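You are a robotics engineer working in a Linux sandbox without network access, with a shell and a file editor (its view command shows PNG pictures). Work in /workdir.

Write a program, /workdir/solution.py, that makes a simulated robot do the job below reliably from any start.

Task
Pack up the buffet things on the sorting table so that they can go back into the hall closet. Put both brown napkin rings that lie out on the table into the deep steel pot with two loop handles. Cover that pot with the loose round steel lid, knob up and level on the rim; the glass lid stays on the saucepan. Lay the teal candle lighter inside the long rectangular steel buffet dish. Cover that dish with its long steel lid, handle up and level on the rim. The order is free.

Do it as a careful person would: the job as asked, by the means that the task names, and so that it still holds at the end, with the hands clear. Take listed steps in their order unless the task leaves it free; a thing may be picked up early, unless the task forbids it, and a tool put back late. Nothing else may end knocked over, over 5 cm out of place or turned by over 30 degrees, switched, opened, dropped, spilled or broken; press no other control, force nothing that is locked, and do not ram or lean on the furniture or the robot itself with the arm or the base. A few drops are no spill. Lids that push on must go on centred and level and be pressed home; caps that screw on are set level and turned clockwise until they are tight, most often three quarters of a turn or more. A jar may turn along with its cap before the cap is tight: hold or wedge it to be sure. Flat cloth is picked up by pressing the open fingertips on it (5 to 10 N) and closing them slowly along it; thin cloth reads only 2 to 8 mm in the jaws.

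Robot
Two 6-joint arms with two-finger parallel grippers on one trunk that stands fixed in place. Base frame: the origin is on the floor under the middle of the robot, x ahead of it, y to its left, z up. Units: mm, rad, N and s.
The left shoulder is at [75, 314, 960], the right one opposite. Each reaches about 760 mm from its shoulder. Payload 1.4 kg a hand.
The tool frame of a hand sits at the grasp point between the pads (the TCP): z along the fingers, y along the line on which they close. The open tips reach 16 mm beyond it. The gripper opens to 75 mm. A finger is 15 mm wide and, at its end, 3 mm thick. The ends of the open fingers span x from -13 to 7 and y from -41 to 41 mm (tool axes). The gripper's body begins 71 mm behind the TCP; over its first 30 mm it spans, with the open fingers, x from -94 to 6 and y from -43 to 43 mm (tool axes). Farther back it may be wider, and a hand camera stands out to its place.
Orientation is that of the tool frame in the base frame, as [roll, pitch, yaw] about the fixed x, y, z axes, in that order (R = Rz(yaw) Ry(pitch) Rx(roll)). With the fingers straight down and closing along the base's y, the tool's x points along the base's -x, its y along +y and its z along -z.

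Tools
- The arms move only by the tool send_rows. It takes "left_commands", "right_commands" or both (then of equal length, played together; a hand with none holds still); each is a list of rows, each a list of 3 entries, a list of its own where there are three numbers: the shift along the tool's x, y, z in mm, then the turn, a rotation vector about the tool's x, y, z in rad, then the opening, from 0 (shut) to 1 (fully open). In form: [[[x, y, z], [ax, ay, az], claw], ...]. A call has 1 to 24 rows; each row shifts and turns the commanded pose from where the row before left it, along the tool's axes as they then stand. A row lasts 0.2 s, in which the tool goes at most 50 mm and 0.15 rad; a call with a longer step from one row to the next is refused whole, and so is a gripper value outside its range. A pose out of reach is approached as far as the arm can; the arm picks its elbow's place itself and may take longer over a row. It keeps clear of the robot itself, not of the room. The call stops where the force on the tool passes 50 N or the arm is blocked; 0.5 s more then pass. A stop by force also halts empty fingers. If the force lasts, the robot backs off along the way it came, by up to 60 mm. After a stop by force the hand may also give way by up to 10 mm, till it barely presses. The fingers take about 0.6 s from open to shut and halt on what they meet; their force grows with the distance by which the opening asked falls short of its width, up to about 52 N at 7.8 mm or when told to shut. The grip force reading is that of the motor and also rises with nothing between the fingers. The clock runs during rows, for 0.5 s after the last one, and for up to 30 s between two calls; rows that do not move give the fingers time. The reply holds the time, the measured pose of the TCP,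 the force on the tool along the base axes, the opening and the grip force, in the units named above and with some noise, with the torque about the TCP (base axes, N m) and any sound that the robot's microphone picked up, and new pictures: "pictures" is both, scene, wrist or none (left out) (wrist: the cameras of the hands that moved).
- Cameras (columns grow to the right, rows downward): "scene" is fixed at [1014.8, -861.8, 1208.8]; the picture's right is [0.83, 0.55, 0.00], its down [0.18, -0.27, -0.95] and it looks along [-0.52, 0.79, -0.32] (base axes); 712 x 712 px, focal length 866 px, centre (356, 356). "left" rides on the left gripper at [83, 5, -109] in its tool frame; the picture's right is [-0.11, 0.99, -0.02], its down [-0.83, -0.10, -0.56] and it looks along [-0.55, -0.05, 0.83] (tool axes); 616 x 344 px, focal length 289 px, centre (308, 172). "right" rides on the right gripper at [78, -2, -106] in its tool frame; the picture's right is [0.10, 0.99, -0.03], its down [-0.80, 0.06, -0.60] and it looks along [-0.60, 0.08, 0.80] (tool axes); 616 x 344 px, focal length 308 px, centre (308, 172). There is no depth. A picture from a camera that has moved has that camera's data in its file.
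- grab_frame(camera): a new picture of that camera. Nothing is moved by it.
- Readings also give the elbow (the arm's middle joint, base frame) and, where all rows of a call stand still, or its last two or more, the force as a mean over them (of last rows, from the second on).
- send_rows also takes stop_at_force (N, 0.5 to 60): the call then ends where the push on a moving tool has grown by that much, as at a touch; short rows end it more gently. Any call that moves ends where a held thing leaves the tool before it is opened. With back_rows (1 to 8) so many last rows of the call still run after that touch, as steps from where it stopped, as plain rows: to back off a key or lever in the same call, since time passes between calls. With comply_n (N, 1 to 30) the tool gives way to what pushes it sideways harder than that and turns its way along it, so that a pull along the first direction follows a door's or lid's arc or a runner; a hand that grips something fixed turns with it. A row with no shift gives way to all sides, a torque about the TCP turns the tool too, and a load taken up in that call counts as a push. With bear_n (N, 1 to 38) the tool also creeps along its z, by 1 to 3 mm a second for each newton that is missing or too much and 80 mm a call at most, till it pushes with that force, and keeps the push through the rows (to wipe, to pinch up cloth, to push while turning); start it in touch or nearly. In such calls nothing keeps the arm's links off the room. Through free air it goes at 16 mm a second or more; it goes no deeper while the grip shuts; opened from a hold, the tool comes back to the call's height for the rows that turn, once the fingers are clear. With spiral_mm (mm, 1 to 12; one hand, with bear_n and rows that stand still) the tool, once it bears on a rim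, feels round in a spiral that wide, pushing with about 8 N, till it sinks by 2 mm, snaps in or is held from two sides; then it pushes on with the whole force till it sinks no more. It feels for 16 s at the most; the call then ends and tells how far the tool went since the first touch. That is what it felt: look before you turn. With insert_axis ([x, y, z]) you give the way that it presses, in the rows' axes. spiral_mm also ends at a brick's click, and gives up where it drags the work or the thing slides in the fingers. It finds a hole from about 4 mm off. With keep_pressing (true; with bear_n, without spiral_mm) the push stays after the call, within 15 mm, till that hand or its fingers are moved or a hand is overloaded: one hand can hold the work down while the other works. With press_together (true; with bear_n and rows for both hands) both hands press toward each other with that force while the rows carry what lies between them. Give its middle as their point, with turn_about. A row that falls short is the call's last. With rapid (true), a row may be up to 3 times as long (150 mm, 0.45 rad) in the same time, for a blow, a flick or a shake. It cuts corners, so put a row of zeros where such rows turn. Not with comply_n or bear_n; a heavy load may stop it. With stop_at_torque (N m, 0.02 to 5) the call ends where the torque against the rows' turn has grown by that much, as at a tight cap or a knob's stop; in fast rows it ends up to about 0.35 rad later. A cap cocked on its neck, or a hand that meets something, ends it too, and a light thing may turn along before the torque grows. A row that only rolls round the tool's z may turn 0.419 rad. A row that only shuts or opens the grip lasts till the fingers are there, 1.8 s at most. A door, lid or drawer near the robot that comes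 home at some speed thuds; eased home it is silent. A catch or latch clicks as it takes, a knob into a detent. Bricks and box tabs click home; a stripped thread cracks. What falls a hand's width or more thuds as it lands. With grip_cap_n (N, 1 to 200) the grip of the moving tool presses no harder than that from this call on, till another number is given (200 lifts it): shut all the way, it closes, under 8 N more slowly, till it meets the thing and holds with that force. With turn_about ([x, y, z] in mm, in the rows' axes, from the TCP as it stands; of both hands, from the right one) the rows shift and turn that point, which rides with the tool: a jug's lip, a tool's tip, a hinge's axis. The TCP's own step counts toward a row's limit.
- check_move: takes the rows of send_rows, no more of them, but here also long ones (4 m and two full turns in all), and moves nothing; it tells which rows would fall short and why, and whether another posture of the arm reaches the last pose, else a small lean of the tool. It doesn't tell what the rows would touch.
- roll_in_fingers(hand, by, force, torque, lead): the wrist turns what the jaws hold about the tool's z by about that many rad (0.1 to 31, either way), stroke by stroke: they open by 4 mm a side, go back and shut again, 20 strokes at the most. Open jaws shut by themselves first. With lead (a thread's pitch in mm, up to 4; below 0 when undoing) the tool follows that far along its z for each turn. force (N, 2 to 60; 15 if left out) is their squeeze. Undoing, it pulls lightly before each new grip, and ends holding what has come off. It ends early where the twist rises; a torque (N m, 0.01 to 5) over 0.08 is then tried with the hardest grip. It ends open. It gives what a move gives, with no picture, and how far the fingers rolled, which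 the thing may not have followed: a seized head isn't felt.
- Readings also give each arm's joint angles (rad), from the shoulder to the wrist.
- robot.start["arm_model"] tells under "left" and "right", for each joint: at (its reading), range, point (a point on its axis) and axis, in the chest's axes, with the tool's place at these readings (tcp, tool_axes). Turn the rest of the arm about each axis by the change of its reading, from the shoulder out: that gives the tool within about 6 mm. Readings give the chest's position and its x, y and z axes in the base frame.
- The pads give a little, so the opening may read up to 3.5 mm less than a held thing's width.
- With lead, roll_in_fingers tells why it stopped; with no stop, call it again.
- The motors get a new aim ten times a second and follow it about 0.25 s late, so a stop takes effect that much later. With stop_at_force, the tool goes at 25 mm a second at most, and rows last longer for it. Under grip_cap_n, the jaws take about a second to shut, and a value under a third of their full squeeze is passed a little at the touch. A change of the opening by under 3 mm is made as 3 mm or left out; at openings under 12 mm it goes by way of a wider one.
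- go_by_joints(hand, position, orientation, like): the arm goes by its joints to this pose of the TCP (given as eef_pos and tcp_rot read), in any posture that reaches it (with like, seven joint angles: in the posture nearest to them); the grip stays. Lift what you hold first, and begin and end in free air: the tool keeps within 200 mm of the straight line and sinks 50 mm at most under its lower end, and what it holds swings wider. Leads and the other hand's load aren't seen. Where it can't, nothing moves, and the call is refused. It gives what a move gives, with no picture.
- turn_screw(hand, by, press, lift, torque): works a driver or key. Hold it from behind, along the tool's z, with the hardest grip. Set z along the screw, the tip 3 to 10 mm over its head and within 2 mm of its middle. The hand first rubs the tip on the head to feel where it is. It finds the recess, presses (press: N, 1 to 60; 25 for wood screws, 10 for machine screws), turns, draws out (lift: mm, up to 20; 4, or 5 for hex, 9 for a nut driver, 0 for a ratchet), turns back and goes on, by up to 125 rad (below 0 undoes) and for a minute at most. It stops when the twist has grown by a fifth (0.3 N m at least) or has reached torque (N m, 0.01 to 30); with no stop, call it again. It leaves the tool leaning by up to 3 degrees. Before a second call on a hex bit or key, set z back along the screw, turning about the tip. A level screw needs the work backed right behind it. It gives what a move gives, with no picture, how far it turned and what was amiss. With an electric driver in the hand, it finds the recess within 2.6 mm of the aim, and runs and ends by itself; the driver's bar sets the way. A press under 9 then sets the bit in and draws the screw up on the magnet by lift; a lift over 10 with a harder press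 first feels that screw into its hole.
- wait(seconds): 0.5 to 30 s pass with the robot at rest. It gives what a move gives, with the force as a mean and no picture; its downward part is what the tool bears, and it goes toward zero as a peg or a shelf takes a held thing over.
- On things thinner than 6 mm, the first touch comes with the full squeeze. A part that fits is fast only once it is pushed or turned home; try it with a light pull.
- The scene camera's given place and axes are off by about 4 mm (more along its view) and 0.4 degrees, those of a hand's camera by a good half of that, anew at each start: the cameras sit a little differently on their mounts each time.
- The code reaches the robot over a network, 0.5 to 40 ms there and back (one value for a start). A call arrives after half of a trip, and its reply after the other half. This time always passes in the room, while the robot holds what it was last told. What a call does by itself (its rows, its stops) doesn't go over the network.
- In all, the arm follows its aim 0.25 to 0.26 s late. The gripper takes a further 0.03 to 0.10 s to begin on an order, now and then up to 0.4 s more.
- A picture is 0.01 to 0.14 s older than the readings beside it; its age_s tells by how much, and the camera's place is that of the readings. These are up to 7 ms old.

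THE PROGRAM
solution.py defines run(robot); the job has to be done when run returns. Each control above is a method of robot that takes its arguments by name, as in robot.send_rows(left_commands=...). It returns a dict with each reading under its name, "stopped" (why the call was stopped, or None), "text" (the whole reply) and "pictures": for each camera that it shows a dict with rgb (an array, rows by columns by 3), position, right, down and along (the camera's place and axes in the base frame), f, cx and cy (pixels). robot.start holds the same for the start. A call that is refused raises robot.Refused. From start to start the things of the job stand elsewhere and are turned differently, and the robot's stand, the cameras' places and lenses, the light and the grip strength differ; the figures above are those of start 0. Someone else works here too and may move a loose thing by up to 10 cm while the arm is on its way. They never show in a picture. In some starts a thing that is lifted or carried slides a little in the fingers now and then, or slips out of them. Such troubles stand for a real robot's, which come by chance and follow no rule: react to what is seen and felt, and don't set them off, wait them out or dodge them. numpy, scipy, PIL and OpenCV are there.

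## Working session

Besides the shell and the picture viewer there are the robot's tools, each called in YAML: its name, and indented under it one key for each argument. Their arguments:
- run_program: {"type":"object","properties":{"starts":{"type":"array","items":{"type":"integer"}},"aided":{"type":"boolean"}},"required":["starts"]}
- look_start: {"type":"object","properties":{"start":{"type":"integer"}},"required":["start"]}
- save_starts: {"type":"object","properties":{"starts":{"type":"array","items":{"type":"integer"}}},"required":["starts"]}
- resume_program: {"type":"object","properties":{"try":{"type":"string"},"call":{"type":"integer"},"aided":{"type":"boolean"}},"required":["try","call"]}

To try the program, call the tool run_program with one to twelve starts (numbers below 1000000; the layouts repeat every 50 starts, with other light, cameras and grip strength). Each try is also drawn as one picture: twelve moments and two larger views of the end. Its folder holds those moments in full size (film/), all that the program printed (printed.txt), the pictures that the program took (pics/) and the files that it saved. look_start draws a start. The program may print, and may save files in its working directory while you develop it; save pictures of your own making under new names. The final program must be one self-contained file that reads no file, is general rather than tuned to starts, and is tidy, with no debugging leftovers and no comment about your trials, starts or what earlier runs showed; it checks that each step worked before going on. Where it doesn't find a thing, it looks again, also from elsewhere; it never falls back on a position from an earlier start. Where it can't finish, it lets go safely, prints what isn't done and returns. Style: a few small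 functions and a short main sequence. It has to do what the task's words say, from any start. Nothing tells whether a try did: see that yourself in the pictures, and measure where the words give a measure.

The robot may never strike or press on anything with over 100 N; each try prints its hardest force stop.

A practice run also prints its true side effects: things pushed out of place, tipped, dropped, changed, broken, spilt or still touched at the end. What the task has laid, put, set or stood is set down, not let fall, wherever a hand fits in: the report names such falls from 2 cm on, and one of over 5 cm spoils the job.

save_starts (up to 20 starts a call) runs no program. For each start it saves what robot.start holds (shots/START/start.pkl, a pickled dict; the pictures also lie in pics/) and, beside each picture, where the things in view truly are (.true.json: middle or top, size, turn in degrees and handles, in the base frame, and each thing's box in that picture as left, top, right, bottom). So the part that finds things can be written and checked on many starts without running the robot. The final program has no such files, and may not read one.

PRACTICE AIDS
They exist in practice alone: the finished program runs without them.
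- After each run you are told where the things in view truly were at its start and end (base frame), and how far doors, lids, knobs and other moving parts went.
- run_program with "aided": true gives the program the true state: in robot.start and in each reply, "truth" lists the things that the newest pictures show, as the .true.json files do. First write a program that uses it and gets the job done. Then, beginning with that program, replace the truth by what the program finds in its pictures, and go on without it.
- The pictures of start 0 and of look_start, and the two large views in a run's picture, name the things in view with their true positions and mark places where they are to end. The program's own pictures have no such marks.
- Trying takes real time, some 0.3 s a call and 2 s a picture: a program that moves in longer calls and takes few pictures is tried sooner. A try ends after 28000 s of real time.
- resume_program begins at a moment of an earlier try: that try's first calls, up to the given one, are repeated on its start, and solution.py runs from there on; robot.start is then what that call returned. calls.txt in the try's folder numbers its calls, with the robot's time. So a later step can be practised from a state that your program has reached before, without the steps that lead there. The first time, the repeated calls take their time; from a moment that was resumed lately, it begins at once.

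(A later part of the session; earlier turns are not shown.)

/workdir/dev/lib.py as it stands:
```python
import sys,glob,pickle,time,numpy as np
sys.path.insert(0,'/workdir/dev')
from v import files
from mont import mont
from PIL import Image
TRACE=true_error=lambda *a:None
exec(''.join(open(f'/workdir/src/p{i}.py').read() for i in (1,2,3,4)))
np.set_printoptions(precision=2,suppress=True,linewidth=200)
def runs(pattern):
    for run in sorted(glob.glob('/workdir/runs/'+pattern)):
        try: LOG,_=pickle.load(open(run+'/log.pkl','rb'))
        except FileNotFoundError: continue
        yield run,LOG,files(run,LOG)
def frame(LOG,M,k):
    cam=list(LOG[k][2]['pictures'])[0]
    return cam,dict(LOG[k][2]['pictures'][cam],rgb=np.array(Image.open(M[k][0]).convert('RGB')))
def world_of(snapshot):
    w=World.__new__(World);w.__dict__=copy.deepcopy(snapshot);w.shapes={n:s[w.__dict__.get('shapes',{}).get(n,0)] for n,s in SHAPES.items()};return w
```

View /workdir/dev/m1.png

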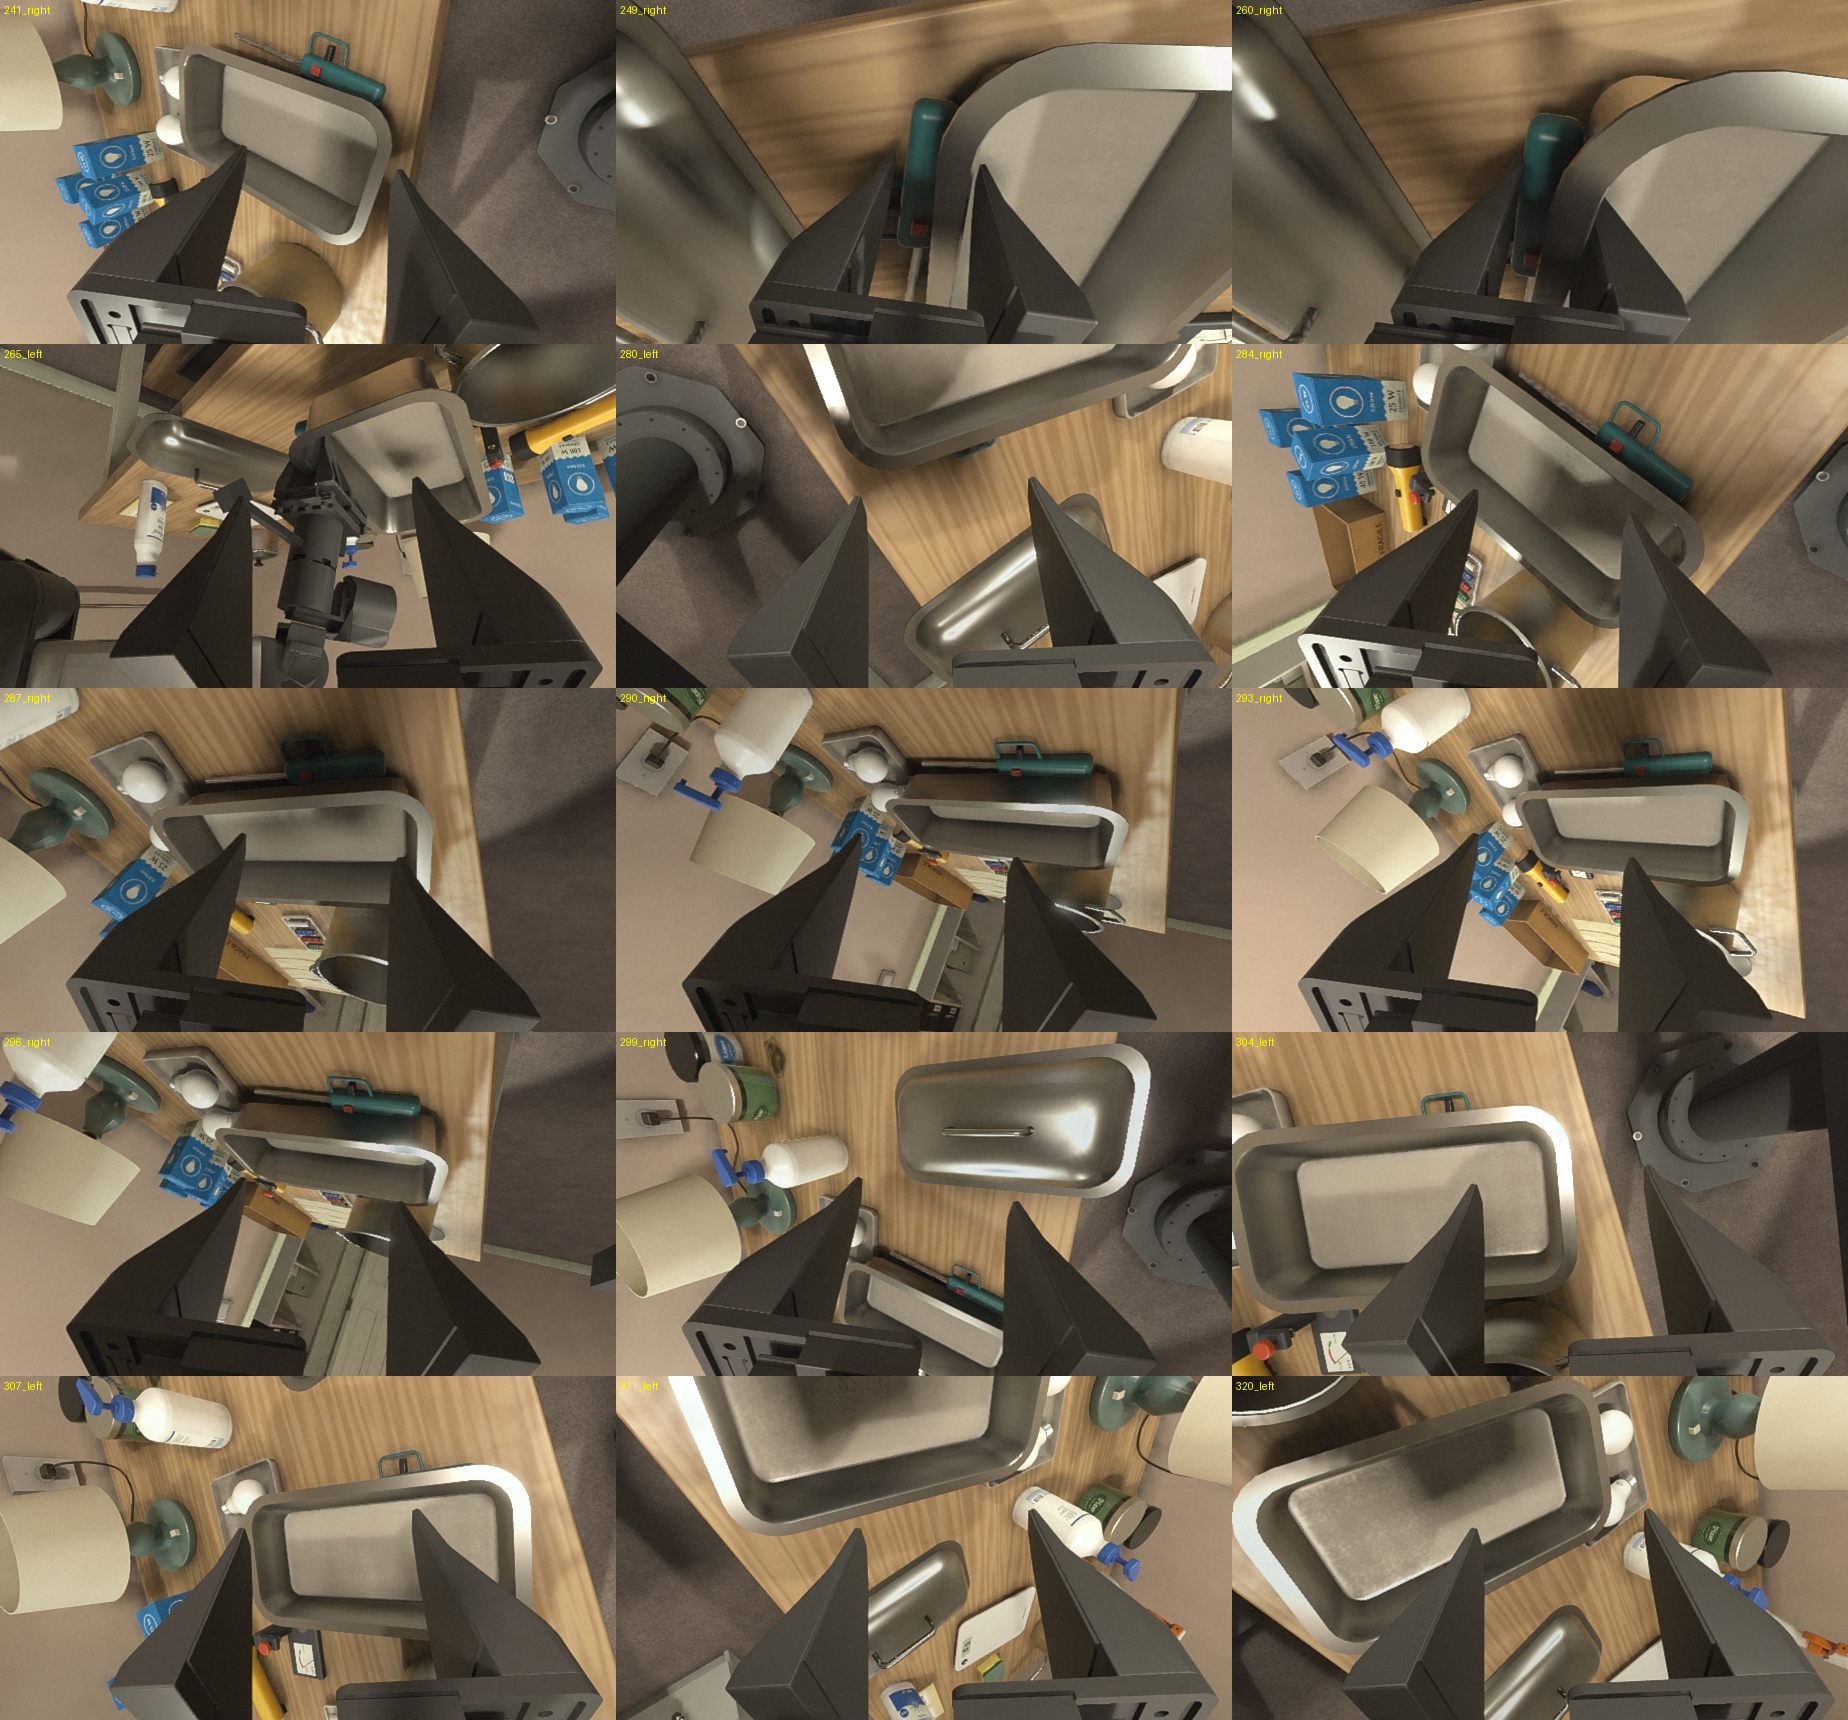

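```bash
cd /workdir/dev && cat ed.py build.sh final.sh offtarget.py short.py pl.py; wc -l logger.py 2>/dev/null; ls; grep -n "filled\|\.foot\|\.solids\|\.gap(" ../src/*.py
```

```text
def sub(f,a,b):
    s=open(f).read(); assert s.count(a)==1,(f,s.count(a),a); open(f,'w').write(s.replace(a,b))
def cut(f,a,b,new):
    s=open(f).read(); i=s.index(a); j=s.index(b,i+1) if b else len(s); open(f,'w').write(s[:i]+new+s[j:])
p1,p2,p3,p4=[f'/workdir/src/p{i}.py' for i in (1,2,3,4)];L='/workdir/dev/logger.py'
cd /workdir; cat src/p1.py src/p2.py src/p3.py src/p4.py dev/logger.py > solution.py; python -c "import ast;ast.parse(open('solution.py').read())"
cd /workdir; cat src/p1.py src/p2.py src/p3.py src/p4.py | grep -v '#DEV$' > solution.py; python -c "import solution"; rm -rf __pycache__

# ---- practice only: the first set-down of each lid and of the lighter is off target
_put_down, DONE = put_down, set()
def put_down(worker, hand, name):
    if name in DONE or 'ring' in name: return _put_down(worker, hand, name)
    DONE.add(name); w = worker.world; c = w.pose(CONTAINER[name]); r = np.random.default_rng(int(c[0, 3] * 10))
    at = {'pot lid': rigid(r.uniform(-15, 15), r.uniform(25, 70), 128), 'dish lid': rigid(r.uniform(-15, 15), -r.uniform(40, 125), 67),
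          'lighter': rigid(0, -r.uniform(40, 70), 67)}[name]
    yaw = heading(w.pose(name)) if name != 'dish lid' else heading(c) + np.pi * (np.cos(heading(c) - heading(w.pose(name))) < 0) + r.uniform(-.2, .2)
    goal = rigid(*c[:3, 3]) @ at @ rigid(rz=yaw) @ (rigid(rz=.8) @ rigid(-10) if name == 'lighter' else np.eye(4))
    tool = goal @ inv(w.pose(name)) @ w.pose(hand)
    worker.travel(hand, inverse(hand, rigid(z=25) @ tool)[0], stride=25); worker.reach(hand, tool)
    worker.relax(hand); worker.left_at[name] = rigid(z=20) @ w.pose(name); w.lost.add(name)
    worker.set_claw(hand, w.opening[hand] + 30)
    raise Mishap('set down off target')

# ---- practice only: steep grips wherever they are allowed
for _shape in (RING, DISH_LID, POT_LID):
    def _steep(u, grips=HANDLING[_shape].grips):
        u = u.copy(); u[4] = 1; u[5] = 0.9
        return grips(u)
    HANDLING[_shape].grips = _steep
"""lid-on-container check from the recorded beliefs: estimated against true offset"""
from lib import *
from rp import truths,Fake
import lib
name=sys.argv[2];c=CONTAINER[name];E=[];N=[]
lib.TRACE=lambda kind,*a: N.append(a[1]) if kind=='measure' and a[0]==c else None
for run,LOG,M in runs(sys.argv[1]):
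    o=[];S=[s for s in pickle.load(open(run+'/story.pkl','rb'))];fresh=False
    for s in S:
        if s[0]=='put': fresh=fresh or (s[2]==name and s[3]==c and not s[6]);continue
        _,k,cams,needed,snap=s
        if needed!=(name,) or snap['things'][name][0]!=c or not fresh: continue
        fresh=False;w=world_of(snap);F=Fake(w);w.loosen(name,[5.6,5.6,0,0,0,0]);F.frames=[frame(LOG,M,k+i) for i in range(len(cams))];T=truths(LOG,k+1)
        try: F.look(cams,name)
        except Mishap as e: o.append(str(e));continue
        t=np.subtract(T[name][0]['centre'],T[c][0]['centre'])[:2];e=(w.pose(name)-w.pose(c))[:2,3];E.append(norm(t-e))
        if norm(t)>3.5 or E[-1]>2.5 or norm(e)>3.5 or (c=="dish" and N[-1]): o.append('%d true %s est %s %s'%(k,t,e.round(1),N[-1]))
    if o: print(run[-3:],*o)
print(len(E),'mean %.1f'%np.mean(E),np.sort(E)[-5:])
82 logger.py
ab.py
ab2.py
am.py
base.py
build.sh
calib.py
cheat.py
dims.pkl
dims.py
e_lid.py
ed.py
efit.py
env.py
errm.py
ex1.py
ex2.py
ex3.py
fb.py
fin.py
final.sh
fric.py
hand.py
kin.py
lib.py
logger.py
m1.png
m2.png
m3.png
m_left.png
m_right.png
mont.py
offtarget.py
ov.py
ov2.py
pics.py
pl.py
pl_shift.py
rp.py
sag.py
scan.py
short.py
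t1.py
t10.py
t2.py
t3.py
t4.py
t5.py
t6.py
t7.py
t8.py
t9.py
tab.py
teal.pkl
teal.py
tr.py
tv.py
v.py
w1.py
w2.py
z.py
../src/p1.py:177:        self.foot = np.vstack([loop(a, b, r, 0, int(4 + (a + b + r) / 8), at=(x, y))[:, :3]
../src/p1.py:178:                               for x, y, a, b, _, r, _ in self.solids])
../src/p1.py:179:        self.foot = self.foot[self.distance(self.foot + [0, 0, 1], filled=True) > -1]
../src/p1.py:181:    def distance(self, points, filled=False):
../src/p1.py:182:        """How far points lie outside the shape, or outside its filled ground plan; below 0 inside."""
../src/p1.py:185:        for x, y, a, b, inner, outer, top in self.solids:
../src/p1.py:187:            gaps.append(r - outer if filled else np.maximum.reduce([inner - r, r - outer, pz - top, -pz - 3]))
../src/p2.py:257:            outline = placed(pose, np.vstack([shape.foot, shape.edges[:, :3]])).astype(np.float32)
../src/p2.py:265:        core = np.vstack([self.shapes[name].foot * share + [0, 0, 6] for share in (0.3, 0.8)])
../src/p2.py:268:            inside = self.shapes[other].distance(local, filled=CONTAINER.get(name) != other) < 0
../src/p2.py:295:        return edges[(np.minimum(self.gap(samples, but=[name]).min(1), own) > 0) & ~end_on]
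../src/p3.py:84:        gaps = (self.world.gap(points, but), height + 10, from_unknown)
../src/p3.py:99:        return cost + 0.5 * self.crowding(placed(rigid(z=20) @ seats, world.shapes[name].foot), [name])
../src/p3.py:130:        held = [placed(inv(world.pose(hand)) @ world.pose(name), world.shapes[name].foot) for name in load]
../src/p3.py:166:            seen = inner[picture.cells(placed(inv(eyes), points))] * (world.gap(samples).min(2) > 0)
../src/p4.py:26:                worker.planner.note_free(placed(world.pose(name), world.shapes[name].foot))
../src/p4.py:124:        return points[:, 2].max() < rim - 10 and container.distance(points, filled=True).max() < 0
```

```bash
cd /workdir && cat dev/logger.py; for n in lighter "ring" "dish lid" "pot lid"; do echo $n; grep -h "transfer $n" runs/01[5-8]*/trace.txt | awk '{print $NF}' | sort -n | awk '{a[NR]=$1} END {print NR, a[1], a[int(NR/4)], a[int(NR/2)], a[int(NR*.75)], a[int(NR*.9)], a[NR-1], a[NR]}'; done; grep -h "route" runs/01[5-8]*/trace.txt | awk '{print $NF}' | sort -n | awk '{a[NR]=$1} END {print NR, a[1], a[int(NR/4)], a[int(NR/2)], a[int(NR*.75)], a[int(NR*.9)], a[NR-3], a[NR-2], a[NR-1], a[NR]}'; cat dev/rp.py
```

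```text
# ---- development logger
import pickle, resource, time, traceback
np.set_printoptions(precision=2, suppress=True, linewidth=200)
LOG, EVENTS, DATA, LAST, STORY = [], [], [], {}, []
NM = {'cooking pot': 'pot', 'pot lid': 'pot lid', 'buffet dish': 'dish', 'buffet dish lid': 'dish lid', 'candle lighter': 'lighter', 'napkin ring': 'ring'}
def true_poses(r):
    T = {}
    for t in r.get('truth') or []:
        n = NM.get(t['name'])
        if n and 'centre' in t:
            P = rigid(*t['centre'][:2], t['centre'][2] - t['size'][2] / 2, rz=t['yaw'] * DEG)
            T.setdefault(n, []).append((P @ rigid(-63.3, 13) if n == 'lighter' else P, t['tilt']))
    return T
def true_error(world, name):
    c = LAST.get('T', {}).get(name[:4] if name[:4] == 'ring' else name)
    if not c or name not in world.things: return ''
    P = world.pose(name); T, tilt = min(c, key=lambda t: norm(t[0][:3, 3] - P[:3, 3]))
    return ' true-est %s yaw %.1f tilt %s/%.1f' % (np.round(T[:3, 3] - P[:3, 3], 1), ((heading(T) - heading(P)) / DEG + 90) % 180 - 90, tilt, np.arccos(min(P[2, 2], 1)) / DEG)
def true_off(world, name):
    c = LAST.get('T', {}).get(name[:4] if name[:4] == 'ring' else name)
    return min(norm(t[0][:2, 3] - world.pose(name)[:2, 3]) + (t[1] % 180 > 45) * (t[1] < 135) * 20 for t in c) if c else -1
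def say(*a):
    LAST.setdefault('f', open('trace.txt', 'w') if 'f' not in LAST else None)
    print('[%d %.0fs]' % (len(LOG) - 1, LAST.get('time', 0)), *a, file=LAST['f'], flush=True)
def TRACE(kind, *a):
    if kind == 'observe':
        world, pic, name, edges, expected, pose, lk, su, learn = a
        if not learn and world is not LAST.get('world'): return
        pts = pic.outline(edges, pose)[0]
        e = (pic.call, pic.eye.camera, name, pic.pixels(pts)[pic.clear[pic.cells(pts)] > 0], lk, su)
        if learn: world.__dict__.setdefault('ev', []).append(e)
        elif name not in LAST['needed']: EVENTS.append(e); say('   chk', pic.eye.camera, name, 'like %.2f surprise %.1f' % (lk, su))
    elif kind == 'measure':
        EVENTS.extend(a[2].__dict__.get('ev', [])); say('   measure', a[0], a[1], a[3], [round(float(e[5]), 1) for e in a[2].__dict__.get('ev', [])])
    elif kind == 'sent':
        w, hand, r, last = a
        say('sent', hand, r[hand + '_eef_pos'], 'lag', np.round(forward(hand, w.aim[hand])[:3, 3] - r[hand + '_eef_pos'], 1) if last else '', np.round((w.aim[hand] - w.world.joints[hand]) / DEG, 1) if last else '',
            'F', r[hand + '_contact_force'], 'open', r[hand + '_opening'], r['stopped'] or '')
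    elif kind == 'look':
        w, verdicts = a
        for n, v in verdicts.items(): say('LOOK', n, v, true_error(w.world, n))
    elif kind == 'before':
        w, cameras, needed = a; LAST['world'] = w.world; LAST['needed'] = needed
        STORY.append(('look', len(LOG), cameras, needed, dict(vars(w.world.twin()), shapes={n: SHAPES[n].index(s) for n, s in w.world.shapes.items()})))
    elif kind == 'put':
        world, name, carrier, pose, spread = a
        if world is LAST.get('world'):
            STORY.append(('put', len(LOG), name, carrier, inv(world.pose(carrier)) @ pose, spread, name in world.things and np.allclose(pose, world.pose(name))))
    else:
        say(kind, *a)
_print = print
def print(*a, **k):
    if 'file' in k: return _print(*a, **k)
    LAST['prints'] = LAST.get('prints', 0) + 1
    if LAST['prints'] == 25: raise RuntimeError('too much trouble')
    _print('[%d]' % (len(LOG) - 1), *a); say('PRINT', *a)
class Recorder:
    def __init__(self, robot):
        self.robot, self.start, self.Refused = robot, robot.start, robot.Refused
        self.keep('start', {}, robot.start)
    def keep(self, name, kw, r):
        c = dict(r); c['pictures'] = {k: {f: x for f, x in v.items() if f != 'rgb'} for k, v in (r.get('pictures') or {}).items()}
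        LOG.append((name, kw, c)); LAST['time'] = r.get('time', LAST.get('time'))
        for n, v in true_poses(r).items():
            T = LAST.setdefault('T', {})
            if n == 'ring' and len(v) == 1 and len(T.get(n, [])) == 2:
                v = v + [max(T[n], key=lambda t: norm(t[0][:3, 3] - v[0][0][:3, 3]))]
            T[n] = v
        return r
    def __getattr__(self, name):
        return lambda **kw: self.keep(name, kw, getattr(self.robot, name)(**kw))
_picture = World.picture
def picture(self, camera, data):
    p = _picture(self, camera, data); p.call = len(LOG) - 1
    return p
World.picture = picture
job = run
def run(robot):
    try: job(Recorder(robot))
    except Exception: print(traceback.format_exc()[-600:])
    finally: pickle.dump((LOG, EVENTS), open('log.pkl', 'wb')); pickle.dump(STORY, open('story.pkl', 'wb')); print('cpu %.0f mem %d' % (time.process_time(), resource.getrusage(0).ru_maxrss / 1000))
lighter
84 1.0 5.7 8.7 11.6 17.9 31.6 34.5
ring
165 2.2 3.1 4.1 7.1 8.9 16.1 18.0
dish lid
84 0.0 0.0 0.0 1.3 1.5 2.0 4.2
pot lid
91 0.0 0.0 0.0 0.5 0.6 9.4 10.2
2102 0.0 0.4 0.5 0.7 1.1 12.8 14.5 14.5 21.1
"""offline replay: rp.py 'glob' [-v name]"""
from lib import *
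import lib
NM={'cooking pot':'pot','pot lid':'pot lid','buffet dish':'dish','buffet dish lid':'dish lid','candle lighter':'lighter','napkin ring':'ring'}
def truths(LOG,k):
    T={}
    for n,kw,r in LOG[:k+1]:
        N={}
        for t in r.get('truth') or []:
            n=NM.get(t['name'])
            if n and 'centre' in t: N.setdefault(n,[]).append(t)
        T.update(N)
    return T
MID={'pot':[0,0,61],'pot lid':[0,0,26],'dish':[0,0,32.5],'dish lid':[0,0,38.5],'lighter':[63.3,-13,10],'ring':[0,0,14]}
def err(w,T,name):
    n=name.strip(' 12');P=w.pose(name);c=placed(P,np.array([MID[n]]))[0];t=min(T[n],key=lambda t:norm(t['centre']-c))
    return np.r_[t['centre']-c,(t['yaw']-heading(P)/DEG+90)%180-90,min(t['tilt'],180-t['tilt'])-np.arccos(min(1,P[2,2]))/DEG]
class Fake(Worker):
    def __init__(s,w): s.world=w;s.least_fit=FAINT
    def picture(s,c): return s.world.picture(*s.frames.pop(0))
if __name__=='__main__':
  R={};V=sys.argv[2:]
  SEEN={}
  def TR(kind,*a):
    if kind=='measure' and a[0] in V: print('     ',*a[:2],a[3])
    if kind=='look': SEEN.update(a[1])
    if kind=='evidence': notes.append('{%d %s %.2f/%.2f}'%(k,*a))
  lib.TRACE=TR
  for run,LOG,M in runs(sys.argv[1]):
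    w=None;notes=[]
    for s in pickle.load(open(run+'/story.pkl','rb')):
        if w is None: w=world_of(s[4]);at=s[1];F=Fake(w)
        for j in range(at,s[1]):
            if LOG[j][0]=='send_rows': w.read(LOG[j][2])
        at=s[1]
        if s[0]=='put':
            _,k,name,carrier,rel,spread,same=s;w.put(name,carrier,w.pose(name) if same else w.pose(carrier)@rel,spread);continue
        _,k,cams,needed,snap=s;w.lost=set(snap['lost']);F.frames=[frame(LOG,M,k+i) for i in range(len(cams))];T=truths(LOG,k+len(cams)-1)
        before={n:norm(err(w,T,n)[:2]) for n in w.known() if n.strip(' 12') in T}
        try: F.look(cams,*needed);seen={n for n in needed if SEEN[n]}
        except Mishap as e:
            n=max((n for n in before if n in str(e)),key=len,default=None);notes.append('%d:%s(%.0f>%.0f)'%(k,e,before[n],norm(err(w,T,n)[:2])) if n else str(e));continue
        for n in needed:
            if n in CONTAINER and w.things[n][0]!='table' and n in before and CONTAINER[n] in before:
                e=err(w,T,n)-err(w,T,CONTAINER[n]);near=norm((w.pose(n)-w.pose(CONTAINER[n]))[:2,3])<25
                if n in V: print(run[-11:],k,n,w.things[n][0],n in seen,e)
                if near or 'lid' not in n: R.setdefault((n.strip(' 12'),w.things[n][0] in SIDE),[]).append([norm(e[:2]),abs(e[2]),abs(e[4]),abs(e[3])*(n in('dish lid','lighter')),n not in seen])
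    print(run[-11:],'cpu %.0f'%time.process_time(),*notes)
  for k,v in sorted(R.items()): v=np.array(v);print(k,len(v),'xy z tilt yaw unseen: mean',v.mean(0),'max',v.max(0))
```

```bash
cd /workdir/dev && diff -rq ../src ../src_v5; export OMP_NUM_THREADS=1 OPENBLAS_NUM_THREADS=1; (timeout 560 python rp.py '017_start2[0-3]' > /tmp/base_a.txt 2>&1 &) ; timeout 560 python rp.py '017_start2[4-7]' > /tmp/base_b.txt 2>&1; sleep 10; cat /tmp/base_a.txt /tmp/base_b.txt
```

```text
017_start20 cpu 66
017_start21 cpu 123
017_start22 cpu 176
moved pot None
017_start23 cpu 236 {17 pot 0.29/-0.40} 17:the pot has moved(54>1)
('dish lid', False) 8 xy z tilt yaw unseen: mean [2.57 1.08 0.52 0.6  0.  ] max [6.82 2.19 0.83 1.31 0.  ]
('dish lid', True) 5 xy z tilt yaw unseen: mean [1.15 1.02 0.56 0.45 0.  ] max [1.7  1.76 0.72 0.81 0.  ]
('lighter', False) 4 xy z tilt yaw unseen: mean [3.29 0.59 0.54 0.67 0.  ] max [5.05 1.12 0.74 1.   0.  ]
('lighter', True) 8 xy z tilt yaw unseen: mean [6.18 2.95 1.08 0.71 0.  ] max [11.09  5.45  2.5   1.76  0.  ]
('pot lid', False) 8 xy z tilt yaw unseen: mean [1.36 0.73 0.26 0.   0.  ] max [3.65 1.35 0.4  0.   0.  ]
('pot lid', True) 4 xy z tilt yaw unseen: mean [1.25 0.92 0.46 0.   0.  ] max [2.36 1.83 0.85 0.   0.  ]
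('ring', False) 8 xy z tilt yaw unseen: mean [2.02 0.69 0.85 0.   0.  ] max [4.48 1.64 3.53 0.   0.  ]
('ring', True) 16 xy z tilt yaw unseen: mean [3.97 1.71 2.42 0.   0.25] max [8.16 4.14 6.38 0.   1.  ]
017_start24 cpu 63 {25 dish 0.28/0.28}
017_start25 cpu 134 {153 pot 0.38/0.54}
017_start26 cpu 194 {140 lighter 0.47/0.45}
017_start27 cpu 252
('dish lid', False) 8 xy z tilt yaw unseen: mean [1.45 0.62 0.54 0.13 0.  ] max [2.56 1.64 0.85 0.21 0.  ]
('dish lid', True) 4 xy z tilt yaw unseen: mean [1.99 0.69 0.19 0.33 0.  ] max [3.12 0.99 0.4  0.85 0.  ]
('lighter', False) 4 xy z tilt yaw unseen: mean [6.07 1.36 0.38 1.07 0.  ] max [8.33 1.84 0.77 2.03 0.  ]
('lighter', True) 8 xy z tilt yaw unseen: mean [1.54 1.29 0.87 0.87 0.  ] max [3.64 2.46 1.93 2.45 0.  ]
('pot lid', False) 12 xy z tilt yaw unseen: mean [1.42 0.81 0.73 0.   0.  ] max [3.12 1.57 1.31 0.   0.  ]
('pot lid', True) 7 xy z tilt yaw unseen: mean [1.12 0.94 0.41 0.   0.  ] max [2.   1.37 0.92 0.   0.  ]
('ring', False) 8 xy z tilt yaw unseen: mean [1.03 1.58 0.44 0.   0.  ] max [1.65 3.11 1.89 0.   0.  ]
('ring', True) 16 xy z tilt yaw unseen: mean [1.7  1.2  1.97 0.   0.12] max [4.24 2.95 7.34 0.   1.  ]
```

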